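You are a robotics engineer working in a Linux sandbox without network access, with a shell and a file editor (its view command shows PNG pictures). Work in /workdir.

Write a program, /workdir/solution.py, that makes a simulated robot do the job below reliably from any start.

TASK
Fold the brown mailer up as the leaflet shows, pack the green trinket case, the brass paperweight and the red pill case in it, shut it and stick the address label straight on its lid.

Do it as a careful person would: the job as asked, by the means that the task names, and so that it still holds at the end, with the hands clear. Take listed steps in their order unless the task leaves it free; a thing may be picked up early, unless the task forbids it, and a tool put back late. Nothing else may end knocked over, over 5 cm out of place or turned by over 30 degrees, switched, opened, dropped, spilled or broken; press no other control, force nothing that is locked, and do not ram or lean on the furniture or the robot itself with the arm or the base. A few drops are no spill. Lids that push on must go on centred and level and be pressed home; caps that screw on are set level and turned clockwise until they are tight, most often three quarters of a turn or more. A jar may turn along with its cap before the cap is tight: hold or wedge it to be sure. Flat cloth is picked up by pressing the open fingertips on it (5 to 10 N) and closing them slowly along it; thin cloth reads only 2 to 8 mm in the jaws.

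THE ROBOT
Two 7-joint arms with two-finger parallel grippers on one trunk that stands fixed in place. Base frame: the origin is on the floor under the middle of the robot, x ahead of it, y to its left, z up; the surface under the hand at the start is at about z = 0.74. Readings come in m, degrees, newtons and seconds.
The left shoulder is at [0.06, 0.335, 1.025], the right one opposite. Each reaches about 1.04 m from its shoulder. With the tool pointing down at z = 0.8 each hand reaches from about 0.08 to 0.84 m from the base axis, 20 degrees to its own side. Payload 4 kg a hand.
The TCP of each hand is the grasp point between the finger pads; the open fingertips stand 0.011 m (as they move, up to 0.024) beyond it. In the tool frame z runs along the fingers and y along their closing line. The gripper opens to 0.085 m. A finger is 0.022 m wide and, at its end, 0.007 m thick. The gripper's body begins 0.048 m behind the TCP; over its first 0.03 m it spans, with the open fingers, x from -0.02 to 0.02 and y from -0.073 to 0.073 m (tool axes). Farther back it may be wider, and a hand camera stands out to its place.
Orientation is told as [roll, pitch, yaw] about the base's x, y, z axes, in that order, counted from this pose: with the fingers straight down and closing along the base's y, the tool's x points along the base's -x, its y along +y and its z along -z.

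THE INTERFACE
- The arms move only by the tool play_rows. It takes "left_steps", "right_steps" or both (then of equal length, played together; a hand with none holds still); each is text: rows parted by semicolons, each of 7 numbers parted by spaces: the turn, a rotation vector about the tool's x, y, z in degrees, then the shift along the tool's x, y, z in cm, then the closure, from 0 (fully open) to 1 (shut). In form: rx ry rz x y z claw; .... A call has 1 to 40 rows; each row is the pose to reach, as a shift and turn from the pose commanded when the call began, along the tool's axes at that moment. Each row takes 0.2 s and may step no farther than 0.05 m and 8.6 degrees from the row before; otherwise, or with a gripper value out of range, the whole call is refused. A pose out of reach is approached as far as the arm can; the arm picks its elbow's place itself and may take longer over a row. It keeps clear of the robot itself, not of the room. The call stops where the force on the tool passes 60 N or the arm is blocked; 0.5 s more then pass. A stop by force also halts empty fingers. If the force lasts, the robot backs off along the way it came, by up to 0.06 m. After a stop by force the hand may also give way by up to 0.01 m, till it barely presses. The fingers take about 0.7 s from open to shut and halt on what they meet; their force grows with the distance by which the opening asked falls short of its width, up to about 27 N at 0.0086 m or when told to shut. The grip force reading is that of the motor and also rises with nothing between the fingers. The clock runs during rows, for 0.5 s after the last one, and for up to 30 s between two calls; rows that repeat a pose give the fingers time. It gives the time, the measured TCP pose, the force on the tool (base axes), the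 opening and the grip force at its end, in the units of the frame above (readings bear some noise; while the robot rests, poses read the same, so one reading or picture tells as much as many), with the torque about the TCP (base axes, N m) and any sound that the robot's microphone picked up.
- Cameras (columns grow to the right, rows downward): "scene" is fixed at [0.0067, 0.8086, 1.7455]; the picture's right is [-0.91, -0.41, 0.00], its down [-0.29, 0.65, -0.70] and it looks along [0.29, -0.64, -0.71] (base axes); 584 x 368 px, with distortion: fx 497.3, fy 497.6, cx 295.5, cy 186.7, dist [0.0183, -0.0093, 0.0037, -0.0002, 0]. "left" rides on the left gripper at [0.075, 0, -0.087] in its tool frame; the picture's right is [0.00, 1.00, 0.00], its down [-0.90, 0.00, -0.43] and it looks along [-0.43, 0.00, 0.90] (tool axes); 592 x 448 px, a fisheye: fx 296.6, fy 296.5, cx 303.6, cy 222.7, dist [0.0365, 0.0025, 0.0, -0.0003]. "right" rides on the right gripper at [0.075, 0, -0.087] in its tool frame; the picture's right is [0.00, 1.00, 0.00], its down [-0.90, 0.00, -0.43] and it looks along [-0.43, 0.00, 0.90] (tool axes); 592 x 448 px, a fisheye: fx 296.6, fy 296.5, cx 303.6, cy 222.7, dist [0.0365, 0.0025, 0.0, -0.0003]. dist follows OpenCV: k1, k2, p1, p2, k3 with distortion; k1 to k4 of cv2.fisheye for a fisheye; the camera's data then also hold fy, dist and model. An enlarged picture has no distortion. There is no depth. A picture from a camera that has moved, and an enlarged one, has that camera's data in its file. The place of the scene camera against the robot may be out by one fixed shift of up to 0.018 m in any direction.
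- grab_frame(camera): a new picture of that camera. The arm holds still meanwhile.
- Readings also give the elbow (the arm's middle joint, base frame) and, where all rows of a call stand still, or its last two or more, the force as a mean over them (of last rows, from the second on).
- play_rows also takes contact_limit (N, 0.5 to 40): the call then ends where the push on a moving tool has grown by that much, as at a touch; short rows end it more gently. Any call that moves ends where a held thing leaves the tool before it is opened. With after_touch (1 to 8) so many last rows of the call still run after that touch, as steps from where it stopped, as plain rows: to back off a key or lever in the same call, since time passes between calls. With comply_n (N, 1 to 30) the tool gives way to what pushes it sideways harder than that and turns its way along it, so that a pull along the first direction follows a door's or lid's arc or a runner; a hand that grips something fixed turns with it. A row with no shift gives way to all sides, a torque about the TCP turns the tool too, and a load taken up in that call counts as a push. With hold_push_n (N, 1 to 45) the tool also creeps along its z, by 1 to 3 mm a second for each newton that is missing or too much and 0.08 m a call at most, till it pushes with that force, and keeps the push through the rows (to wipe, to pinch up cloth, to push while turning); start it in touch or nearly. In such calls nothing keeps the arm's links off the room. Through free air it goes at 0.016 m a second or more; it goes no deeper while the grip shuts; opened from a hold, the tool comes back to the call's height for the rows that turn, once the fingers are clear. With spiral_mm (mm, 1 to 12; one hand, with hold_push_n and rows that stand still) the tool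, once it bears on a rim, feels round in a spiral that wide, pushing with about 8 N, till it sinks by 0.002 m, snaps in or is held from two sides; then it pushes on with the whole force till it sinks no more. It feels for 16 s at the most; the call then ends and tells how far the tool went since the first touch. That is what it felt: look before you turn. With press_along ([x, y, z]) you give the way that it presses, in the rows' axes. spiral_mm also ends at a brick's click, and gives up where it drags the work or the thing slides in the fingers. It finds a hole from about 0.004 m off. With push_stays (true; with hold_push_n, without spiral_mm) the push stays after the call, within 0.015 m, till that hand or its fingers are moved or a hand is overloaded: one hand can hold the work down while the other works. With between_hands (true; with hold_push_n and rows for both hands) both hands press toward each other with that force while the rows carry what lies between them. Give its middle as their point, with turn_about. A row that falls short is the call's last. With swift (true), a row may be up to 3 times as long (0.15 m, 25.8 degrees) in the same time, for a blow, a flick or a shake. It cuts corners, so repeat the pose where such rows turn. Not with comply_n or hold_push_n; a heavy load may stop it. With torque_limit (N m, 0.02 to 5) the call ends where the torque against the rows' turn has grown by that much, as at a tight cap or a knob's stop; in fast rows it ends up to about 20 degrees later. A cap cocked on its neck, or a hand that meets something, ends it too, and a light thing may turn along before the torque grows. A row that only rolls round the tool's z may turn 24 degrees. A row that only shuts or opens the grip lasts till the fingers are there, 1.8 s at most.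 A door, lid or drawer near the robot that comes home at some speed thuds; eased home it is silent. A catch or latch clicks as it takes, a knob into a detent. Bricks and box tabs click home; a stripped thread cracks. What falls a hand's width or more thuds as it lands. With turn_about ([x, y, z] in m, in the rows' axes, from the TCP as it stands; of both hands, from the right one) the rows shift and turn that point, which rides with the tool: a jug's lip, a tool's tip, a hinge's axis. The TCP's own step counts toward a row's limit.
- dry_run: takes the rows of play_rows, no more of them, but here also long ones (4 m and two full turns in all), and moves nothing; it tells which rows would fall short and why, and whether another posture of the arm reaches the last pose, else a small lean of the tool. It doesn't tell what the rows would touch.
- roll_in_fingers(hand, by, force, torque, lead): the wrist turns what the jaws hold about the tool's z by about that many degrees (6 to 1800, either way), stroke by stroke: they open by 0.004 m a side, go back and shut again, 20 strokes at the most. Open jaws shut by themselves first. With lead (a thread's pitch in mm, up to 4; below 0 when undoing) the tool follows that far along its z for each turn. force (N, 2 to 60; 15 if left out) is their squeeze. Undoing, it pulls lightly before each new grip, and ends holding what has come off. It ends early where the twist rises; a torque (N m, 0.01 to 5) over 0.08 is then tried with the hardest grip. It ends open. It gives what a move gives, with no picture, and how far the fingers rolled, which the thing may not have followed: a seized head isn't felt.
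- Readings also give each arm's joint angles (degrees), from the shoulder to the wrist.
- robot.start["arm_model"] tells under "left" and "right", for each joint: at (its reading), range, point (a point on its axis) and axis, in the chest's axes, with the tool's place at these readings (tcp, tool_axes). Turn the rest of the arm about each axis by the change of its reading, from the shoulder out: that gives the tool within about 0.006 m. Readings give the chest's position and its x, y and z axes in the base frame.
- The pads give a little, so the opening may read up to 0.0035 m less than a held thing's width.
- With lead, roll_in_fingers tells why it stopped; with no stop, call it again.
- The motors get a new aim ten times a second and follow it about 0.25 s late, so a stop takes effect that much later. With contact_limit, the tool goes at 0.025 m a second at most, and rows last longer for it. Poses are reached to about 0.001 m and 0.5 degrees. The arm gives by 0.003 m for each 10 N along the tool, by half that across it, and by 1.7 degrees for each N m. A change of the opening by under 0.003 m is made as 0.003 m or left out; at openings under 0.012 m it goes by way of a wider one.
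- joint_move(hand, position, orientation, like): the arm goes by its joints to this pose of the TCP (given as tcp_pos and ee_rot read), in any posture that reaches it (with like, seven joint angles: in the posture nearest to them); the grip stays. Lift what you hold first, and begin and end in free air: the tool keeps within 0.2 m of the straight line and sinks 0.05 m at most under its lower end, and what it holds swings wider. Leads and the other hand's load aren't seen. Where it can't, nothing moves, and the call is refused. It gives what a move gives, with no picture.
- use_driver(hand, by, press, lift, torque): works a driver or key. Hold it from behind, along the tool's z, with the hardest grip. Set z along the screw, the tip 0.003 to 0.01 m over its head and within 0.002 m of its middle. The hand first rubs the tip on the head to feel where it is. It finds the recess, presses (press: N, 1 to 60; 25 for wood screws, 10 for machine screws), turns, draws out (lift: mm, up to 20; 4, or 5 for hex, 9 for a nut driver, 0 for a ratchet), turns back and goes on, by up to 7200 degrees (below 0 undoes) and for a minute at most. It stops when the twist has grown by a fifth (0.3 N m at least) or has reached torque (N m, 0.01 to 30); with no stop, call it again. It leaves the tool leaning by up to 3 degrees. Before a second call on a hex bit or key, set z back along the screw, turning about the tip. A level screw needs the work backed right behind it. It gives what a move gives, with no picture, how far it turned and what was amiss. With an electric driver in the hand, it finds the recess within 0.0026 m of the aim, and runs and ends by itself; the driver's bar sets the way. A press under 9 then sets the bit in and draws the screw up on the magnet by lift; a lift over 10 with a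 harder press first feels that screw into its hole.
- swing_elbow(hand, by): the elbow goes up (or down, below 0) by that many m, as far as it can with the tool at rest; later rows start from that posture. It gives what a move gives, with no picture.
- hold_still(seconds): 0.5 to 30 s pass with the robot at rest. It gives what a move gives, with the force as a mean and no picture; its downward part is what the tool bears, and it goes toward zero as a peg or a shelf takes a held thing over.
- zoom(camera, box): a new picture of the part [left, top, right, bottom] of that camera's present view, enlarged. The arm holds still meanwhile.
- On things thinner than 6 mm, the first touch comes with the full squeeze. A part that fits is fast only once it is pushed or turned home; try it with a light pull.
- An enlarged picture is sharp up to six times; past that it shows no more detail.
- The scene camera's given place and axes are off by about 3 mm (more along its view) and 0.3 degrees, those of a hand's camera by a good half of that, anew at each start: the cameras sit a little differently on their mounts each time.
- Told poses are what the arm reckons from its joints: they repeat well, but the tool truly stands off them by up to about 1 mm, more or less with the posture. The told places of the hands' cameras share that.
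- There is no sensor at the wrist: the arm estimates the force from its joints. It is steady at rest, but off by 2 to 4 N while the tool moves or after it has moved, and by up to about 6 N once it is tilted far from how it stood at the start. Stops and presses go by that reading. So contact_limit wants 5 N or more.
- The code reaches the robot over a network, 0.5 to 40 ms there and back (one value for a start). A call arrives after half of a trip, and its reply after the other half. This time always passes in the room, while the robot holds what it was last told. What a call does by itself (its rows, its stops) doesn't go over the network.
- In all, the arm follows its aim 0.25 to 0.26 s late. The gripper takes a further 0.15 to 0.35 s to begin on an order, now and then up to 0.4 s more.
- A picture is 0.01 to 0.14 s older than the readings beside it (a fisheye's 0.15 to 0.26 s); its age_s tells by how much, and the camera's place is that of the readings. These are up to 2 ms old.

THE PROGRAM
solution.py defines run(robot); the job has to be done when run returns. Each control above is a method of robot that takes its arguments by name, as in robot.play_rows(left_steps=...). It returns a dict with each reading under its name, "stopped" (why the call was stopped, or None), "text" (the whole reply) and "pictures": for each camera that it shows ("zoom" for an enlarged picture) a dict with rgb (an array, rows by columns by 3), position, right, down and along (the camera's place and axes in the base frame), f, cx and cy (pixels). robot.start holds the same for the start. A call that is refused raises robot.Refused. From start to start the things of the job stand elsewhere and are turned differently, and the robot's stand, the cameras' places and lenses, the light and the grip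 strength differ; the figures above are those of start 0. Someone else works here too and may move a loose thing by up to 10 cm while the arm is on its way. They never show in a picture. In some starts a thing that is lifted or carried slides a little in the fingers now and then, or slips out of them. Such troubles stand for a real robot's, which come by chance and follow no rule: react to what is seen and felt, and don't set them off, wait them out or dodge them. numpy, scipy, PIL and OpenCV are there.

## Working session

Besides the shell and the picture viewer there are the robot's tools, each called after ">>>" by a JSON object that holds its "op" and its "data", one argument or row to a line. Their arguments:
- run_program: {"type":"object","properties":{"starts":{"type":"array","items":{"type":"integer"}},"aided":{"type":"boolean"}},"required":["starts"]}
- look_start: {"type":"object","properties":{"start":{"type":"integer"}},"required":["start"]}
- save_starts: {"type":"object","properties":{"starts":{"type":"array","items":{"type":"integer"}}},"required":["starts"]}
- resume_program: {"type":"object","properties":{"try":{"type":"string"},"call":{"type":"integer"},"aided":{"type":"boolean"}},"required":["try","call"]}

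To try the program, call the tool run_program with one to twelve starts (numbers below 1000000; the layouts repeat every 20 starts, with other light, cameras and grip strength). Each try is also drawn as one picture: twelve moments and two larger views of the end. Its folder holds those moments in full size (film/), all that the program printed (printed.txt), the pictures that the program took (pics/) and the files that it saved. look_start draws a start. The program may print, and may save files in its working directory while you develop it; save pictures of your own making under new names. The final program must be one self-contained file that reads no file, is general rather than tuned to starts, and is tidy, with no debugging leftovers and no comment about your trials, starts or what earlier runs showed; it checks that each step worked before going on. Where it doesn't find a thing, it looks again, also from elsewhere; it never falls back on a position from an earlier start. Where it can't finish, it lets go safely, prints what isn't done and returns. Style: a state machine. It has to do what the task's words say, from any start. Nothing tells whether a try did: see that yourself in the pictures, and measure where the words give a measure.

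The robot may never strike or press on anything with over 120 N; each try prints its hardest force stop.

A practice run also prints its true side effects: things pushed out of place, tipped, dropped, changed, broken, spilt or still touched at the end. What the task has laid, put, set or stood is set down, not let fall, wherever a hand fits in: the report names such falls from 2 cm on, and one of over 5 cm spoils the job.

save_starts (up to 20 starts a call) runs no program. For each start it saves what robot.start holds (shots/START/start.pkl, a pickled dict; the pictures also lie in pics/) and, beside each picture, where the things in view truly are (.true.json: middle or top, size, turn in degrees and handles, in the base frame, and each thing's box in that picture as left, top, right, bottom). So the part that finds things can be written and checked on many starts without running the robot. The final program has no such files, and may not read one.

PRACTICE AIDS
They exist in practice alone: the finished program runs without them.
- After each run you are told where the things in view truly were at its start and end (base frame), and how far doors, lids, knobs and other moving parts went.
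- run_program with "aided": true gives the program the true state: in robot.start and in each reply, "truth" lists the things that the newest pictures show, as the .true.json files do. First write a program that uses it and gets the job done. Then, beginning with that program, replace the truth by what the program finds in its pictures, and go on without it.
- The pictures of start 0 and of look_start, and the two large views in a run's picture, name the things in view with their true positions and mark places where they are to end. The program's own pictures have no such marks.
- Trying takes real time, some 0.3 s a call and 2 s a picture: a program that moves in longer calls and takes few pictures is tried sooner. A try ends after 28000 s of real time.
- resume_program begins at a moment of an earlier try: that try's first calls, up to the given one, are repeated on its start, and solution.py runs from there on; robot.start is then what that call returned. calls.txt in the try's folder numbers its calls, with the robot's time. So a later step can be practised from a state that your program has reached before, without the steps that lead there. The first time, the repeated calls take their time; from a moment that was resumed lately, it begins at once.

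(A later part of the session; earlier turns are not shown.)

View /workdir/v.png

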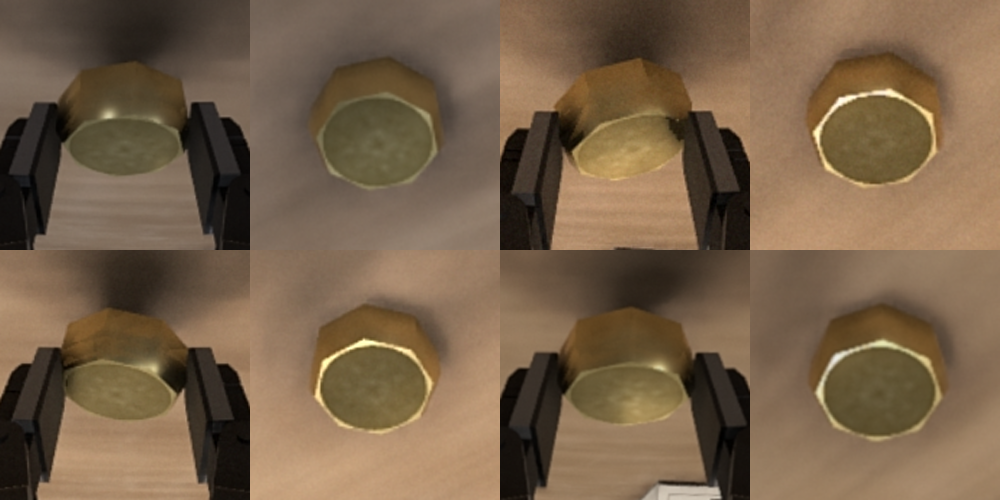

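```bash
cd /workdir; wc -l dev/*.py; cat dev/build.py; cat dev/main.py
```

```text
    11 dev/Q.py
    13 dev/base.py
    10 dev/build.py
    20 dev/cam.py
    37 dev/dbg.py
    49 dev/e1.py
     8 dev/ed.py
   158 dev/fake.py
   457 dev/fold.py
   457 dev/fold_old.py
   115 dev/hooks.py
   813 dev/job.py
     6 dev/lay.py
    24 dev/main.py
    17 dev/mont.py
   224 dev/motion.py
   119 dev/plan.py
    21 dev/plot_lay.py
   124 dev/shapes.py
    60 dev/stub.py
    60 dev/stub_old.py
    17 dev/sweep.py
    13 dev/t1.py
    14 dev/t2.py
    16 dev/t3.py
    15 dev/t4.py
    23 dev/t5.py
    22 dev/tr.py
   371 dev/vision.py
    42 dev/vt.py
  3336 total
"""build.py [last=N] [from=RUN:STEP] [guide=1]"""
import sys, pickle, glob
o = dict(a.split('=') for a in sys.argv[1:])
res = None
if 'from' in o:
    r, st = o['from'].split(':'); d = sorted(glob.glob("/workdir/runs/%s*" % r))[0]
    res = pickle.load(open('%s/state_%s.pkl' % (d, st), 'rb'))
    print('resume', d.split('/')[-1], 'call', res['n'])
src = ''.join(open('/workdir/dev/%s.py' % n).read() for n in ('motion', 'shapes', 'vision', 'plan', 'job', 'dbg', 'hooks'))
open('/workdir/solution.py', 'w').write(src + '\nRESUME = %r\nLAST_STEP = %d\nGUIDE = %d\n' % (res, int(o.get('last', 99)), int(o.get('guide', 0))))


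def run(robot):
    job, state, upset, failures = Job(robot), "find the things", False, dict.fromkeys(STATES, 0)
    while state != "done":
        action, arguments, stage, following = STATES[state]
        try:
            if upset:
                job.recover(stage)
            action(job, *arguments)
            state, upset = following, False
        except (Trouble, robot.Refused) as trouble:
            print("Could not %s: %s." % (state, trouble))
            failures[state] += 1
            if failures[state] == ATTEMPTS:
                break
            state, upset = getattr(trouble, "back_to", None) or state, True
    else:
        return
    try:
        job.give_up()
    except (Trouble, robot.Refused) as trouble:
        print("Could not take the hands clear: %s." % trouble)
    print("Not done: %s." % "; ".join(list(STATES)[list(STATES).index(state):]))
```

```bash
cd /workdir; cat dev/vision.py
```

```text
LENS_ERRORS = ("right", "down", "along", "pitch", "pan", "roll")


def hand_spheres(pose, elbow):
    """Balls (centre, radius) that together cover a hand and its forearm."""
    half, tip = max(pose.opening, 0.0) / 2, finger_reach(max(pose.opening, 0.0))
    balls = [(0, 0, -78, 40), (0, 0, -130, 48), (-44, 0, -102, 30), (80, 0, -97, 32), (58, -22, -160, 38), (58, 22, -160, 38)]
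    for s in (-1, 1):
        balls += [(0, s * (half + 5), tip - d, 14) for d in (6, 18, 30)]
        balls += [(0, s * (half + 16), tip - 47, 20), (0, s * (half / 2 + 36), -55, 23), (0, s * (half / 3 + 42), -76, 25)]
    balls += [(0, 0, -d, 50) for d in (180, 220, 265, WRIST_LENGTH)]
    balls = np.array(balls, float)
    centres = pose.tcp + balls[:, :3] @ pose.axes.T
    return np.vstack([centres, np.linspace(centres[-1], elbow, 8)]), np.concatenate([balls[:, 3], np.full(8, 55.0)])


class View:
    """A picture of a hand's fisheye camera, with the parts that the robot itself hides."""

    def __init__(self, hand, picture, spheres, lens):
        self.hand, self.lens = hand, lens
        self.told_place = 1000 * np.array(picture["position"], float)
        self.told_axes = np.column_stack([unit(picture[k]) for k in ("right", "down", "along")])
        self.focal, self.middle = vec(picture["f"], picture["fy"]), vec(picture["cx"], picture["cy"])
        self.distortion = np.concatenate([np.array(picture["dist"][:4], float)[::-1], [1.0]])
        red, green, blue = cv2.split(np.log(cv2.GaussianBlur(np.asarray(picture["rgb"], np.float32), (0, 0), 0.8) + 4))
        self.colour = cv2.merge([red - green, green - blue, green])
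        self.open = self.unhidden(*spheres)
        self.signs = {}

    def camera(self, lens=None):
        error = np.array([(lens or self.lens)[self.hand, k] for k in LENS_ERRORS])
        return self.told_place + self.told_axes @ error[:3], self.told_axes @ cv2.Rodrigues(np.radians(error[3:]))[0]

    def project(self, points, lens=None):
        place, axes = self.camera(lens)
        rays = (points - place) @ axes
        across = np.hypot(rays[..., 0], rays[..., 1]) + 1e-9
        angle = np.minimum(np.arctan2(across, rays[..., 2]), 1.9)
        return self.middle + self.focal * rays[..., :2] * (angle * np.polyval(self.distortion, angle ** 2) / across)[..., None]

    def unhidden(self, centres, radii):
        mask = np.zeros(self.colour.shape[:2], np.uint8)
        cv2.circle(mask, tuple(int(v) for v in self.middle), int(1.03 * self.focal[0]), 1, -1)
        place = self.camera()[0]
        for centre, radius in zip(centres, radii):
            distance = np.linalg.norm(centre - place)
            ray = (centre - place) / distance
            spread = math.asin(min(1.0, radius / distance))
            if distance > 1.15 * radius and math.acos(ray @ self.told_axes[:, 2]) - spread < 1.1:
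                axes = aim(ray, self.told_axes[:, 0] + 0.01 * Z)
                rim = ray * math.cos(spread) + np.array(circle(math.sin(spread))) @ axes[:, :2].T
                cv2.fillPoly(mask, [np.int32(self.project(place + rim))], 0)
        return mask

    @staticmethod
    def sample(image, pixels):
        flat = np.asarray(pixels, np.float32).reshape(-1, 2)
        padded = np.resize(flat, (len(flat) // 1000 + 1, 1000, 2))
        values = cv2.remap(image, padded, None, cv2.INTER_LINEAR)
        return values.reshape(-1, *image.shape[2:])[:len(flat)].reshape(pixels.shape[:-1] + image.shape[2:])

    def outline(self, body, state):
        """The pixels that the body would cover."""
        mask = np.zeros_like(self.open)
        rings = body.rings(state)
        pixels = np.int32(np.round(16 * self.project(np.vstack(rings))))
        for polygon in np.split(pixels, np.cumsum([len(r) for r in rings[:-1]])):
            cv2.fillPoly(mask, [polygon], 1, shift=4)
        return mask

    def learn_table(self, mailer=None):
        """Notes the table's colour, and from it what looks like card, paper or a thing to pack."""
        ground = np.stack(np.meshgrid(np.arange(385, 735, 8.0), np.arange(-640, 400, 8.0), [TABLE]), -1).reshape(-1, 3)
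        pixels = self.project(ground)
        free = self.open if mailer is None else self.open & (1 - cv2.dilate(self.outline(MAILER, mailer), np.ones((9, 9))))
        seen = self.sample(free, pixels) > 0
        if seen.sum() < 40:
            self.open[:] = 0
            seen[:] = True
        colour = self.colour - np.float32(np.median(self.sample(self.colour, pixels[seen]), 0))
        redness, yellowness, light = cv2.split(colour)
        tint = np.hypot(redness, yellowness - np.clip(yellowness, 0, 0.07))
        self.relative = colour
        self.signs = {"card": np.clip((yellowness - 0.5 * redness) / 0.065, -0.5, 1.6),
                      "paper": np.clip((light - yellowness) / 0.7, -0.5, 1.6),
                      "item": np.clip(np.maximum(tint / 0.13, (light - 0.2) / 0.4), 0, 1.2)}
        return self


def outline_samples(view, body, state, only_seen=True):
    """The edge points of the body that lie on its outline in the view: owners, points, pixels and outward normals."""
    def pixels(points):
        return view.project(body.carry(state, points, body.owner))

    middle = pixels(body.points)
    along = pixels(body.points + body.tangents) - middle
    normal = along[:, ::-1] * (1, -1) / (np.linalg.norm(along, axis=1)[:, None] + 1e-9)
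    normal *= np.sign(np.sum(normal * (pixels(body.points + np.cross(body.tangents, Z)) - middle), 1))[:, None]
    face = np.sign(np.sum(normal * (pixels(body.points + Z) - middle), 1))
    points = body.points + np.outer(face * body.thickness / 2, Z)
    edge = pixels(points)
    cover = view.outline(body, state)
    keep = np.linalg.norm(along, axis=1) > 0.25
    for start, step, covered in ((edge, 2, 0), (edge, 5, 0), (middle, -3, 1)):
        keep &= view.sample(cover, start + step * normal) == covered
        if only_seen:
            keep &= view.sample(view.open, start + 2 * step * normal) > 0
    return body.owner[keep], points[keep], edge[keep], normal[keep]


def edge_offsets(view, sign, edge, normal, reach):
    """How far outward (pixels) the picture shows each edge; NaN where it shows none."""
    steps = np.arange(-reach - 3, reach + 4)
    grid = edge[:, None, None] + normal[:, None, None] * steps[:, None, None] + (normal[:, ::-1] * (1, -1))[:, None, None] * vec(-2, 0, 2)[:, None]

    def sides(image):
        windows = np.lib.stride_tricks.sliding_window_view(view.sample(image, grid).mean(2), 7, axis=1)
        return windows[..., :3] @ vec(0.3, 0.35, 0.35), windows[..., 4:] @ vec(0.35, 0.35, 0.3)

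    inside, outside = sides(view.signs[sign])
    drop = 0.55 * (inside - outside) + 0.75 * np.tanh(np.abs(np.subtract(*sides(view.relative[..., 2]))) / 0.25)
    usable = (inside > 0.25) & (inside > outside) & (view.sample(view.open, grid[:, 3:-3, 1]) > 0)
    merit = np.minimum(drop, 1.0) * usable * (1 - 0.4 * (steps[3:-3] / reach) ** 2) + 0.05 * drop
    best = np.clip(merit.argmax(1), 1, 2 * reach - 1)
    rows = np.arange(len(edge))
    before, peak, after = (drop[rows, best + k] for k in (-1, 0, 1))
    fine = np.clip((after - before) / np.maximum(2 * (2 * peak - before - after), 1e-3), -1, 1)
    return np.where((peak > 0.4) & usable[rows, best], best - reach + fine, np.nan)


def fit(views, body, state, slack, reaches=(12, 8, 5, 4)):
    """Lays the body's outline on the edges in the views.

    `slack` tells for each free entry of the state, or of the cameras' errors, how far off it may be.
    Returns the new state, the share of the outline that matches, and how far off each entry may still be.
    """
    names, spread = list(slack), np.array(list(slack.values()), float)
    state = {**state, **views[0].lens}
    prior = np.array([state[n] for n in names])
    matched, doubt = 0.0, spread
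    for reach in reaches:
        slopes, errors, total = [np.zeros((0, len(names)))], [np.zeros(0)], 0
        for view in views:
            owner, points, edge, normal = outline_samples(view, body, state)
            if len(edge) < 4:
                continue
            offset = edge_offsets(view, body.sign, edge, normal, reach)
            world = body.carry(state, points, owner)
            scale = np.hypot(0.7, 0.7 * view.focal[0] / np.linalg.norm(world - view.told_place, axis=1))
            base = view.project(world, state)
            columns = []
            for name in names:
                nudged = {**state, name: state[name] + 0.1}
                moved = world if name in view.lens else body.carry(nudged, points, owner)
                columns.append(np.sum((view.project(moved, nudged) - base) * normal, 1) / 0.1)
            found = np.isfinite(offset)
            slopes.append((np.column_stack(columns) / scale[:, None])[found])
            errors.append(((offset + np.sum((edge - base) * normal, 1)) / scale)[found])
            total += len(edge)
        slopes, errors = np.vstack(slopes), np.concatenate(errors)
        now = np.array([state[n] for n in names])
        step = np.zeros(len(names))
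        for width in (reach, reach / 2, reach / 4, 1.0):
            weight = 0.25 / (1 + ((errors - slopes @ step) / max(width, 1.0)) ** 2)
            information = slopes.T @ (slopes * weight[:, None]) + np.diag(spread ** -2)
            step = np.linalg.solve(information, slopes.T @ (weight * errors) + (prior - now) / spread ** 2)
        state.update(zip(names, (now + step).tolist()))
        views[0].lens.update({n: state[n] for n in names if n in views[0].lens})
        matched = np.sum(np.abs(errors - slopes @ step) < 2) / max(total, 12)
        doubt = np.sqrt(np.diag(np.linalg.inv(information)))
    return {n: v for n, v in state.items() if n not in views[0].lens}, matched, dict(zip(names, doubt))


class Map:
    """A level plane at a height over the table, cut into square cells."""

    def __init__(self, low, high, cell, height=0.0):
        self.low, self.cell = np.array(low, float), cell
        xs, ys = (np.arange(a, b, cell, dtype=float) for a, b in zip(low, high))
        self.points = np.stack(np.meshgrid(xs, ys, [TABLE + height]), -1)[:, :, 0]

    def read(self, view, image):
        return view.sample(image, view.project(self.points))

    def merged(self, views, sign):
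        """The mean of a sign over the views that show each cell, and which cells are shown at all."""
        seen = [self.read(v, v.open) for v in views]
        total = sum(self.read(v, v.signs[sign]) * s for v, s in zip(views, seen))
        return np.float32(total / np.maximum(sum(seen), 1)), sum(seen) > 0

    def place(self, cell):
        return self.low + self.cell * np.asarray(cell, float)

    def match(self, image, body, yaws, band):
        """Where the flat body stands out most from a band around it."""
        size = int((np.linalg.norm(body.points, axis=1).max() + band) / self.cell) + 2
        kernel = cv2.getStructuringElement(cv2.MORPH_ELLIPSE, (2 * round(band / self.cell) + 1,) * 2)
        padded = cv2.copyMakeBorder(image, *[size] * 4, cv2.BORDER_CONSTANT)
        best = (-np.inf,)
        for yaw in yaws:
            mask = np.zeros((2 * size + 1,) * 2, np.float32)
            for ring in body.rings(body.lying(0, 0, yaw)):
                cv2.fillPoly(mask, [np.int32(np.round(ring[:, :2] / self.cell + size))], 1)
            inner, outer = mask - cv2.erode(mask, kernel), cv2.dilate(mask, kernel) - mask
            _, score, _, cell = cv2.minMaxLoc(cv2.matchTemplate(padded, inner / inner.sum() - outer / outer.sum(), cv2.TM_CCORR))
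            best = max(best, (score, *self.place(cell), yaw))
        return best[1:]


PLACE = {"x": 12.0, "y": 12.0, "yaw": 6.0}


def find_blank(views):
    plane = Map((130, -640), (950, 560), 4)
    image, seen = plane.merged(views, "card")
    x, y, yaw = plane.match(np.float32(np.where(seen, np.clip(image, 0, 1), 0.3)), MAILER, range(-180, 180, 4), 14)
    state, matched, _ = fit(views, MAILER, MAILER.lying(x, y, yaw), PLACE)
    return state if matched > 0.6 else None


def swept(views, state, creases):
    """The state in which the creases, turned alike, cover the most card and the least of anything else."""
    gains = [np.float32((2 * np.clip(v.signs["card"], 0, 1) - 1) * v.open) for v in views]

    def merit(trial):
        covered = sum(cv2.sumElems(cv2.bitwise_and(g, g, mask=v.outline(MAILER, trial)))[0] for v, g in zip(views, gains))
        return covered - 3 * abs(trial[creases[0]] - state[creases[0]])

    lowest = 0 if "wall" in creases[0] else -60
    return max([state] + [{**state, **dict.fromkeys(creases, float(a))} for a in range(lowest, 125, 5)], key=merit)


def shifted(views, state, reach, step):
    """The place nearby at which the mailer's outline agrees best with the views."""
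    shifts = np.stack(np.meshgrid(*[np.arange(-reach, reach + 1, step, dtype=float)] * 2, [0.0]), -1).reshape(-1, 3)
    best = (-np.inf, 0.0, 0.0, 0.0)
    probes = []
    for view in views:
        owner, points, edge, normal = (v[::3] for v in outline_samples(view, MAILER, state, False))
        if len(edge):
            gap = normal * (0.6 * step * view.focal[0] / np.linalg.norm(MAILER.carry(state, points, owner) - view.told_place, axis=1))[:, None]
            probes.append((view, owner, points, gap, np.float32(np.clip(view.signs["card"], 0, 1))))
    for yaw in state["yaw"] + np.arange(-reach, reach + 1, step) / 3:
        score = np.zeros(len(shifts))
        for view, owner, points, gap, card in probes:
            pixels = view.project(MAILER.carry({**state, "yaw": yaw}, points, owner) + shifts[:, None])
            seen = view.sample(view.open, pixels - gap) * view.sample(view.open, pixels + gap)
            score += np.sum(seen * (view.sample(card, pixels - gap) - view.sample(card, pixels + gap)), 1)
        best = max(best, (score.max(), *shifts[score.argmax(), :2], yaw))
    return {**state, "x": state["x"] + best[1], "y": state["y"] + best[2], "yaw": best[3]}


def track_mailer(views, state, unsure):
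    """Follows the mailer from its last state; `unsure` lists the groups of creases that may have changed much."""
    best = None, 0.0
    for searches in ((), ((24, 8),), ((120, 15), (16, 8))):
        guess = state
        for reach, step in searches:
            guess = shifted(views, guess, reach, step)
        for creases in unsure:
            guess = swept(views, guess, creases)
        bent = {n: 4.0 for n in MAILER.creases if guess[n] % 90}
        guess, matched, doubt = fit(views, MAILER, guess, {**PLACE, **bent})
        if matched > best[1] and max(doubt[n] for n in PLACE) < 2:
            best = guess, matched
        if best[1] > 0.8:
            break
    return best


def find_label(views, low=(220, -60), high=(780, 560)):
    """The label that waits on its dispenser, with its free end toward the robot."""
    plane = Map(low, high, 3, LABEL_HEIGHT)
    found = []
    for view in views:
        image, seen = plane.merged([view], "paper")
        image = cv2.morphologyEx(np.clip(image, 0, 1), cv2.MORPH_CLOSE, np.ones((3, 3)))
        x, y, yaw = plane.match(np.float32(np.where(seen, image, 0.4)), LABEL, range(-170, -5, 6), 9)
        state, matched, doubt = fit([view], LABEL, LABEL.lying(x, y, yaw, LABEL_HEIGHT), PLACE, (6, 4, 4))
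        if matched > 0.7 and max(doubt.values()) < 2.5:
            found.append((doubt["yaw"] / matched ** 2, state))
    return min(found, key=lambda f: f[0])[1] if found else None


def find_table_edge(views):
    plane = Map((150, -560), (450, 380), 3)
    steps = []
    for view in views:
        warmth = plane.read(view, view.relative[..., 0] + view.relative[..., 1])
        seen = plane.read(view, view.open) > 0
        step = np.clip(warmth[:, 3:] - warmth[:, :-3], -0.3, 0.3)
        steps.append(np.where(seen[:, 3:] & seen[:, :-3], step, 0))
    profile = np.vstack(steps).mean(0)
    return plane.place((profile.argmax() + 1.5, 0))[0] if profile.max() > 0.04 else None


def find_leaflet(views, dispenser):
    """Points of the table that the white leaflet stands on or hides."""
    plane = Map((560, -640), (960, 560), 8)
    points = []
    for view in views:
        white = (plane.read(view, view.signs["paper"]) > 0.7) & (plane.read(view, view.open) > 0)
        white &= np.linalg.norm(plane.points - dispenser, axis=2) > 130
        count, parts, sizes, _ = cv2.connectedComponentsWithStats(np.uint8(white))
        points.append(plane.points[np.isin(parts, [i for i in range(1, count) if sizes[i, 4] * plane.cell ** 2 > 5000])])
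    return np.vstack(points)


def find_blobs(view, plane):
    """Small things that stand out from table and card, each with the name that its colour tells, if any."""
    mask = cv2.morphologyEx(np.uint8(plane.read(view, view.signs["item"]) > 0.8), cv2.MORPH_CLOSE, np.ones((3, 3)))
    colour, seen = plane.read(view, view.relative), plane.read(view, view.open) > 0
    paper = plane.read(view, view.signs["paper"])
    blobs = []
    for contour in cv2.findContours(mask, cv2.RETR_EXTERNAL, cv2.CHAIN_APPROX_NONE)[0]:
        hull = cv2.convexHull(contour)
        centre, sides, angle = cv2.minAreaRect(hull)
        width, length = sorted((np.array(sides) + 0.8) * plane.cell)
        if not (34 < width < 68 and length < 100 and cv2.contourArea(contour) > 0.6 * cv2.contourArea(hull)):
            continue
        inside = cv2.fillConvexPoly(np.zeros_like(mask), hull, 1)
        rim, around = (cv2.dilate(inside, np.ones((size, size))) > inside for size in (3, 13))
        if not seen[rim].all() or np.mean(paper[around] > 0.7) > 0.25:
            continue
        redness, yellowness, light = np.median(colour[(inside & mask) > 0], 0)
        if length > 68 and redness < -0.12 and (yellowness > 0 or length > 1.55 * width):
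            name = GREEN
        elif redness > 0.05 and yellowness < 0.09:
            name = RED
        elif yellowness > 0.12 and redness < 0.05 and width < 50:
            name = BRASS
        elif light > 0.1 and width < 54:
            name = None
        else:
            continue
        blobs.append((name, Frame((*plane.place(centre), TABLE), angle + 90 * (sides[0] > sides[1]))))
    return blobs


def find_items(views, known):
    """The things to pack that the views show whole. One that glares is told by where it was last."""
    plane = Map((220, -760), (860, 330), 1.5, ITEM_HEIGHT / 2)
    found = []
    for view in views:
        for name, place in find_blobs(view, plane):
            near = [n for n in known if n != GREEN and np.linalg.norm(known[n].origin - place.origin) < 25]
            if name or near:
                found.append((np.linalg.norm(place.origin - view.told_place), name or near[0], place))
    return {name: place for _, name, place in sorted(found, key=lambda f: -f[0])}


def find_inside(view, box, name, packed):
    """Where the item lies in the open box, beside the `packed` ones; places are in the box's own frame."""
    plane = Map(box.origin[:2] - 130, box.origin[:2] + 130, 2, ITEM_HEIGHT)
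    image = np.clip(plane.read(view, view.signs["item"]), 0, 1)
    image *= clearance(box, [INSIDE], plane.points).reshape(image.shape) < 0

    def footprint(item, x, y, yaw):
        ring = ITEM_BODY[item].rings(ITEM_BODY[item].lying(x, y, yaw))[0]
        return cv2.fillPoly(np.zeros(image.shape, np.uint8), [np.int32(np.round((ring[:, :2] - plane.low) / plane.cell))], 1)

    for other, place in packed.items():
        image[cv2.dilate(footprint(other, *box.point(place.origin)[:2], box.yaw + place.yaw), np.ones((5, 5))) > 0] *= 0.4
    x, y, yaw = plane.match(image, ITEM_BODY[name], range(0, 180, 10 if name == GREEN else 180), 10)
    find_inside.score = image[footprint(name, x, y, yaw) > 0].mean()
    if find_inside.score < 0.7:
        return None
    return Frame(box.local(vec(x, y, TABLE)), yaw - box.yaw)
```

```bash
cd /workdir; sed -n 1,420p dev/job.py
```

```text
SETTING_TIME = 5.0
PALM_TILT = 42.0
WALL_MIDDLE = 99.4
LID_TOP = WALL + CARD - 1
POSTURE = vec(-10, 28, -45, 83, 20, 80, 143)
LABEL_SPOT = vec(20, -2, LID_TOP)
LABEL_SLOPE = 30.0
# For each item: where it is set down, the hand's tilt there, and how far it is then pushed sideways.
PACKING = {GREEN: ((-32, 10), 12, -22), BRASS: ((30, 25), 22, 26), RED: ((10, -10), 4, 0)}
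ATTEMPTS = 4


class Trouble(Exception):
    """A step did not come off; `back_to` names an earlier state whose work has to be done again."""

    def __init__(self, text, back_to=None):
        super().__init__(text)
        self.back_to = back_to


class Job:
    def __init__(self, robot):
        self.robot, self.arms = robot, Arms(robot)
        self.lens = {(hand, k): 0.0 for hand in HANDS for k in LENS_ERRORS}
        self.mailer = self.table = self.holder = self.held = self.label_hold = None
        self.box = Frame((470, 0, TABLE), -90)
        self.items, self.lost, self.packed, self.clicks, self.unsure = {}, {}, {}, {}, []

    # Moving

    def world_move(self, paths, speed=150.0, **options):
        halted = self.arms.go(paths, speed, **options)
        if halted:
            raise Trouble("a move ended early (%s)" % halted)

    def move(self, paths, speed=150.0, **options):
        self.world_move({h: [self.box.pose(q) for q in (p if isinstance(p, list) else [p])] for h, p in paths.items()},
                        speed, **options)

    def world_travel(self, goals, speed=240.0, **options):
        self.world_move({h: self.arms.detour(h, goal) for h, goal in goals.items()}, speed, **options)
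        for hand in goals:
            if np.linalg.norm(self.arms.lag(hand)) > 4 and np.linalg.norm(self.arms.force(hand)) < 6:
                self.arms.resync(hand)

    def travel(self, goals, speed=240.0):
        self.world_travel({h: self.box.pose(goal) for h, goal in goals.items()}, speed)

    def now(self, hand):
        return self.box.local_pose(self.arms.command[hand])

    @staticmethod
    def ready(side):
        return Pose(vec(side * 185, -25, 140), leaning(side, 25, -Y - 0.4 * side * X))

    @staticmethod
    def lookout(side):
        return Pose(vec(side * 215, -35, 215), turn(X, 18) @ leaning(side, 32, -Y - 0.45 * side * X))

    def stand_by(self, pose=None):
        self.travel({hand: (pose or self.ready)(side) for side, hand in HAND_OF.items()})

    def withdraw(self):
        """Takes both hands up out of whatever they were doing; only the label stays in the fingers."""
        self.holder = None
        for side, hand in HAND_OF.items():
            pose, now = self.arms.command[hand], self.arms.measured(hand)
            keeps = self.label_hold and self.label_hold[0] == side
            now = now.opened(0 if keeps else min(FULL_OPEN, max(pose.opening, now.opening + 12)))
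            if now.tip[2] < TABLE + 250:
                self.arms.go({hand: [now.moved(2 * Z), now.moved(2 * Z), now.back(70).moved(5 * Z)]}, 90)
        for side, hand in HAND_OF.items():
            pose = self.arms.command[hand]
            self.arms.go({hand: self.arms.detour(hand, pose.moved(max(0.0, TABLE + 270 - pose.tip[2]) * Z - 20 * side * Y))}, 160)

    def untwist(self, limit):
        """Gives an arm whose joints are far from the usual posture that posture again, high above the table."""
        for side, hand in HAND_OF.items():
            if np.abs(np.array(self.arms.reading[hand + "_joint angles"]) - POSTURE).max() > limit:
                high = Pose(vec(470, -side * 270, TABLE + 330), TOOL_DOWN, self.arms.command[hand].opening)
                if self.mailer:
                    self.arms.go({hand: self.arms.detour(hand, Pose(high.tip, self.arms.command[hand].axes, high.opening))}, 200)
                self.arms.jump(hand, high, POSTURE)

    # Looking

    def views(self, hands=HANDS):
        self.arms.wait(0.5)
        balls = [hand_spheres(self.arms.measured(h), 1000 * np.array(self.arms.reading[h + "_elbow"])) for h in HANDS]
        spheres = [np.concatenate(v) for v in zip(*balls)]
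        return [View(h, self.robot.grab_frame(camera=h)["pictures"][h], spheres, self.lens).learn_table(self.mailer) for h in hands]

    def expect(self, angles):
        """Notes where creases ought to be now; the next look tries them at every angle."""
        for creases, angle in angles.items():
            creases = creases if isinstance(creases, tuple) else (creases,)
            self.mailer.update(dict.fromkeys(creases, float(angle)))
            if creases not in self.unsure:
                self.unsure.append(creases)

    def look(self):
        """Finds the mailer again and returns how far it has moved."""
        self.seen = self.views()
        state, matched = track_mailer(self.seen, self.mailer, self.unsure)
        if matched < 0.5:
            raise Trouble("the mailer is not in sight")
        before, self.mailer, self.box, self.unsure = self.box, state, frame_of(state), []
        return max(np.linalg.norm(self.box.origin - before.origin), 2 * abs(self.box.yaw - before.yaw))

    def watch(self, tolerance=12.0):
        if self.look() > tolerance:
            raise Trouble("the mailer has moved")

    def approach(self, goals):
        self.travel(goals)
        self.watch(20)

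    def require(self, crease, least, back_to=None):
        if self.mailer[crease] < least:
            raise Trouble("the %s stands at %.0f degrees" % (crease, self.mailer[crease]), back_to)

    def look_from_above(self, x, spread, height, inward=0.0, middle=-40.0):
        self.world_travel({hand: Pose(vec(x, middle - side * spread, TABLE + height), turn(Z, -side * inward) @ TOOL_DOWN, FULL_OPEN)
                           for side, hand in HAND_OF.items()})
        return self.views()

    def survey(self):
        self.untwist(100)
        views = self.look_from_above(430, 220, 340, 10)
        blank = find_blank(views)
        if blank is None:
            views += self.look_from_above(520, 260, 330, 40)
            blank = find_blank(views)
        if blank is None:
            raise Trouble("the flat mailer is not in sight")
        for inward in (10, 95):
            views += self.look_from_above(min(max(blank["x"] + 90, 470), 610), 185, 200, inward, blank["y"])
        errors = {name: 2.5 if name[1] in LENS_ERRORS[:3] else 0.3 for name in self.lens}
        self.lens.update(dict.fromkeys(self.lens, 0.0))
        blank, matched, _ = fit([v.learn_table(blank) for v in views], MAILER, blank, {**PLACE, **errors})
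        label, edge = find_label(views[:2] + views[-2:]), find_table_edge(views)
        if matched < 0.8 or label is None:
            raise Trouble("the mailer and the label are not both in sight")
        self.mailer, self.box = blank, frame_of(blank)
        self.table = Table(200.0 if edge is None else edge, frame_of(label), find_leaflet(views, frame_of(label).point(0, 60, 0)))
        self.items = find_items(views, {})

    def sight_items(self):
        """Notes the items that the right hand sees on the table, and returns them."""
        found = find_items(self.views(["right"]), {**self.lost, **self.items})
        found = {n: p for n, p in found.items() if n not in self.packed and clearance(self.box, [INSIDE], p.origin)[0] > 0}
        self.items.update(found)
        self.lost = {n: p for n, p in self.lost.items() if n not in found}
        return found

    def seek_item(self, name):
        """Looks for the item from more and more places, first where it was last."""
        if name in self.items:
            self.lost[name] = self.items.pop(name)
        spots = [self.lost[name].origin + shift for shift in (vec(25, 0, 130), vec(60, -70, 210))] if name in self.lost else []
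        for spot in spots + [vec(x, y, TABLE + 300) for x, y in ((500, -400), (620, -250), (430, -520), (560, -560), (430, -250))]:
            self.world_travel({"right": self.roomy(oriented("right", spot, -Z, 20, 70))})
            if name in self.sight_items():
                return
        raise Trouble("the %s is not in sight" % name)

    def look_inside(self, name):
        """Looks down into the box, and notes the item as packed if it lies there."""
        self.travel({"right": Pose(vec(20, -20, 135), leaning(1, 8), 60)})
        self.look()
        place = find_inside(self.seen[1], self.box, name, self.packed)
        if place:
            self.packed[name] = place
            del self.lost[name]
        self.travel({"right": self.ready(1).opened(60)})

    def roomy(self, pose):
        """The pose, raised where it would be too near the shoulder, the mailer or the leaflet."""
        pose = pose.moved(X * min(0.0, 690 - pose.tip[0]))
        if self.mailer["back wall"] > 30 and clearance(self.box, [(-230, -100, 230, 190)], pose.tip)[0] < 0:
            pose = pose.moved(Z * max(0.0, TABLE + 260 - pose.tip[2]))
        while np.linalg.norm(wrist_offset("right", pose)) < NEAREST_WRIST:
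            pose = pose.moved(10 * X)
        return pose

    # Items

    def others(self, name):
        return {n: place for n, place in self.items.items() if n != name}

    def pick(self, name, tilts):
        """Takes the item; returns the frame that it lay in and the hand's tilt."""
        width, card = ITEM_SIZE[name][0], np.vstack(MAILER.rings(self.mailer))
        if name not in self.items:
            self.seek_item(name)
        for _ in range(4):
            aimed = self.items[name]
            frame, tilt = self.table.grip_frame(name, aimed, self.others(name), card[card[:, 2] > TABLE + 12], tilts)
            grip = frame.pose(item_grip(tilt))
            self.world_travel({"right": grip.opened(min(FULL_OPEN, width + 34)).moved(70 * Z + 12 * frame.axes[:, 1])})
            found = self.sight_items()
            if name not in found:
                self.seek_item(name)
            elif np.linalg.norm(found[name].origin - aimed.origin) < 12:
                break
        else:
            raise Trouble("the %s keeps moving" % name)
        frame = Frame(found[name].origin, frame.yaw + (wrap(found[name].yaw - frame.yaw, 180) if name == GREEN else 0))
        grip = frame.pose(item_grip(tilt))
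        self.world_move({"right": grip.opened(width + 20).moved(20 * Z)})
        self.world_move({"right": grip.opened(width + 20)}, 40, contact_limit=14)
        self.world_move({"right": [grip.opened(width - 12)] * 3})
        self.check_grip(name)
        self.held = name, frame.pose(item_grip(tilt))
        return frame, tilt

    def holds(self, name):
        return abs(self.arms.width("right") - ITEM_SIZE[name][0] + 2) < 6

    def check_grip(self, name):
        if not self.holds(name):
            raise Trouble("the %s is not in the fingers" % name)

    def set_down(self, name, pose):
        """Lowers the item to `pose`, or till it meets something, and lets go of it; returns the opened hand."""
        width = ITEM_SIZE[name][0]
        self.check_grip(name)
        if self.arms.go({"right": pose.opened(width - 12).moved(-1 * Z)}, 40, carrying=True, contact_limit=10):
            pose = self.arms.command["right"]
        self.held = None
        self.world_move({"right": [pose.opened(width + 6)] * 2})
        return pose.opened(width + 6)

    def put_back(self):
        """Returns the item in the right hand to where it lay, or notes where it was lost."""
        (name, grip), pose = self.held, self.arms.command["right"]
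        self.held, grip = None, grip.opened(pose.opening)
        self.items.pop(name, None)
        self.lost[name] = Frame((*pose.tip[:2], TABLE), 0)
        if not self.holds(name):
            return
        if clearance(self.box, [(-190, -110, 190, 110)], pose.tip)[0] < 0:
            over = pose.moved((TABLE + 82 - pose.tip[2]) * Z)
            self.world_move({"right": [over, over.moved(self.box.point(265, -25, 82) - over.tip)]}, 120, carrying=True)
        self.lost[name] = Frame((*grip.tip[:2], TABLE), 0)
        self.world_travel({"right": grip.moved(28 * Z)}, 180, carrying=True)
        self.world_move({"right": grip.moved(7 * Z)}, 100, carrying=True)
        self.set_down(name, grip)

    def clear_items(self, frames):
        """Sets aside the items that lie where the mailer is going to be."""
        waiting = [n for n in ITEM_SIZE if n not in self.packed]
        for name in waiting:
            if name not in self.items:
                self.seek_item(name)
        for name in sorted(waiting, key=lambda n: self.items[n].origin[1]):
            if self.table.parking(self.items[name], self.others(name).values(), frames) is None:
                continue
            self.world_travel({"left": Pose(vec(480, 260, TABLE + 270), turn(Z, 15) @ TOOL_DOWN)})
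            frame, tilt = self.pick(name, (0, -12, 12))
            spot = self.table.parking(frame, self.others(name).values(), frames)
            spot = frame.origin if spot is None else spot
            home = spot - SHOULDER["right"]
            place = Frame(spot, math.degrees(math.atan2(home[1], home[0])) - 115)
            held = item_grip(tilt).opened(ITEM_SIZE[name][0] - 12)
            self.world_move({"right": frame.pose(held).moved(28 * Z)}, 120, carrying=True)
            self.world_travel({"right": place.pose(held).moved(28 * Z)}, 180, carrying=True)
            self.world_move({"right": place.pose(held).moved(7 * Z)}, 100, carrying=True)
            self.world_move({"right": self.set_down(name, place.pose(held)).moved(75 * Z)})
            self.items[name] = place

    # Holding the mailer

    def press_down(self, hand, spot, force):
        self.move({hand: spot.moved(4 * Z)}, 160)
        self.move({hand: spot.moved(-(2.5 + force / 2.1) * Z)}, 40)
        self.watch(8)

    def hold_floor(self, side):
        if self.holder != side:
            self.leave_floor()
            spot = touching(vec(side * 28, -12, CARD / 2), Z, leaning(side, 12))
            self.approach({HAND_OF[side]: spot.moved(95 * Z), HAND_OF[-side]: self.ready(-side)})
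            self.press_down(HAND_OF[side], spot, 20)
            self.holder = side

    def leave_floor(self):
        if self.holder:
            side, self.holder = self.holder, None
            spot = self.now(HAND_OF[side])
            self.move({HAND_OF[side]: [Pose(vec(*spot.tip[:2], 100), spot.axes), self.ready(side)]}, 200)

    def carry_along(self, goal, poses):
        """Moves the hands as if they were fixed to the mailer while it goes to `goal`."""
        self.world_move({h: [f.pose(p) for f in between(self.box, goal, 4)[1:]] for h, p in poses.items()}, 80, spin=20)
        self.mailer.update(x=goal.origin[0], y=goal.origin[1], yaw=goal.yaw)
        self.box = goal

    def slide_flat(self, goal):
        """Two shut fingers in opposite inner corners of the outline take the blank along between them."""
        def corners(gap, height):
            return {hand: Pose(vec(side * (163.5 + gap), side * (65 + gap), height), turn(X, 3 * side - 3) @ aim(-Z, -side * X))
                    for side, hand in HAND_OF.items()}

        self.approach(corners(5, 110))
        self.move(corners(5, 30))
        self.watch(8)
        self.move(corners(5, 0), 60)
        self.move(corners(0.8, 0), 30)
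        self.carry_along(goal, corners(0.8, 0))
        self.move({h: [p, p.moved(110 * Z)] for h, p in corners(5, 2).items()})

    def slide_raised(self, goal):
        """The right hand takes the mailer along by its front wall."""
        grip = Pose(vec(28, -HALF_DEPTH, 36), aim(-Z, -X), 34)
        self.leave_floor()
        self.approach({"right": grip.moved(85 * Z), "left": self.ready(-1).moved(vec(-45, 0, 50))})
        self.move({"right": [grip, grip.opened(0), grip.opened(0)]}, 120)
        if not 0.8 < self.arms.width("right") < 6:
            raise Trouble("the front wall is not in the fingers")
        self.carry_along(goal, {"right": grip.opened(0), "left": self.now("left")})
        self.move({"right": [grip, grip, grip.moved(85 * Z)]}, 120)

    def make_room(self, stage):
        places = [self.box]
        for later in list(STAGES)[list(STAGES).index(stage):]:
            places.append(self.table.workplace(places[-1], later))
            if places[-1] is None:
                raise Trouble("there is no room to work in")
        self.clear_items(between(self.box, places[1], 4) + places[2:])
        for _ in range(3):
            if np.linalg.norm(places[1].origin - self.box.origin) < 9 and abs(wrap(places[1].yaw - self.box.yaw)) < 3:
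                return
            if self.mailer["front wall"] < 8:
                self.slide_flat(places[1])
            elif self.mailer["front wall"] > 75:
                self.slide_raised(places[1])
            else:
                return
            self.look()
        raise Trouble("the mailer does not slide")

    # Folding

    def lift_edge(self, hand, hinge, outward, length, axes, bites, angle, brace=0.0):
        """Presses an upright finger against the edge of a flat panel and carries the edge up by friction.

        `bites` tells how far the finger is sent into the edge at the start and at the end of the way.
        """
        def at(degrees, gap, lift=0.0):
            return Pose(hinge + outward * (length * cos(degrees) + 7 + gap) + Z * ((length - 4) * sin(degrees) - 2.2 + lift), axes)

        self.move({hand: at(0, 7, 6)}, 180)
        self.move({hand: at(0, 7)}, 30)
        holder = HANDS[hand == "left"]
        held = self.now(holder)
        self.move({hand: at(0, -bites[0]), holder: held.moved(brace * outward)}, 35)
        more = np.clip(0.6 * bites[0] - self.arms.lag(hand) @ self.box.axes @ outward, 0, 4)
        self.move({hand: [at(angle * k, -np.interp(k, (0, 1), bites) - more) for k in np.linspace(0 if more > 1 else 1 / 6, 1, 6)]}, 100)
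        self.move({hand: [at(0, 8, length * sin(angle) - 2), at(0, 30, 77)], holder: held}, 120)

    def set_crease(self, paths):
        """Holds a crease folded too far, since card springs back."""
        self.move(paths, 50)
        self.arms.wait(SETTING_TIME + 1)

    def front_wall(self):
        spot = Pose(vec(8, 50, CARD), leaning(-1, 12, Y))
        edge, upright = aim(-Z, -X), leaning(1, 0)
        self.travel({"left": Pose(vec(-110, 60, 150), aim(-Z, X)), "right": Pose(vec(130, -100, 150), aim(-Z, -X - Y))})
        self.approach({"left": spot.moved(80 * Z), "right": Pose(vec(22, -140, 90), edge)})
        self.press_down("left", spot, 30)
        if self.mailer["front wall"] < 15:
            self.expect({"front wall": 24})
            self.lift_edge("right", vec(22, -HALF_DEPTH, 0), -Y, WALL, edge, (12, 10), 62, 4)
            self.watch()
            self.require("front wall", 15)

        def at(angle, radius, lean):
            foot, up, out = wall_axes(-1, angle)
            return touching(foot + 35 * X + up * radius, out, leaning(1, lean))

        carry = [Pose(vec(35, -HALF_DEPTH - WALL * cos(a) - 12, WALL * sin(a) - 14), upright) for a in (20, 35, 50, 65)]
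        self.expect({"front wall": 92, "left front ear": -35, "right front ear": -35})
        self.move({"right": [Pose(vec(35, -135, 30), upright), Pose(vec(35, -130, 5), upright)] + carry
                   + [at(90, 42, 10), at(115, 46, 20), at(137, 49, 20)]}, 110)
        self.set_crease({"right": at(158, 48, 20).moved(-9 * Z)})
        self.move({"right": [at(137, 49, 20), at(110, 46, 20), at(75, 46, 20), Pose(vec(150, -110, 110), upright), self.ready(1)]}, 160)
        self.move({"left": [spot.moved(25 * Z), Pose(vec(-60, 70, 110), leaning(-1, 15, X + Y))]}, 160)
        self.travel({"left": self.ready(-1)})
        self.look()
        self.require("front wall", 80)

    def lift_wing(self):
        """Raises the lid's right wing, which is the handle for the back wall."""
        if self.mailer["right wing"] > 20 or self.mailer["back wall"] > 15:
            return
        spot = touching(vec(-10, WING_MIDDLE - 15, CARD / 2), Z, leaning(-1, 30))
        self.approach({"left": spot.moved(75 * Z), "right": Pose(vec(175, WING_MIDDLE, 80), leaning(1, 0))})
        self.press_down("left", spot, 20)
        self.expect({"right wing": 32})
        self.lift_edge("right", vec(WING_HINGE, WING_MIDDLE, 0), X, WING_END - WING_HINGE, leaning(1, 0), (8, 4), 65)
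        self.move({"left": spot.moved(90 * Z)}, 160)
        self.look()
        self.require("right wing", 18)

    def back_wall(self):
        spot = touching(vec(-83, -18, CARD / 2), Z, leaning(-1, 45))
        foot, start = wall_axes(1, 0)[0], self.mailer["back wall"]

        def holding(angle, bend, opening=0.0):
            grip = vec(WING_HINGE + 29 * cos(bend), WING_MIDDLE + 1, CARD / 2 + 29 * sin(bend))
            return Pose(grip, leaning(1, 90 - bend, Y), opening).turned(foot, X, angle)

        def rising(*angles):
            return [holding(a, 40 - 0.45 * a) for a in angles if a > start]

        wide = holding(start, 40 - 0.45 * start, 32)
```

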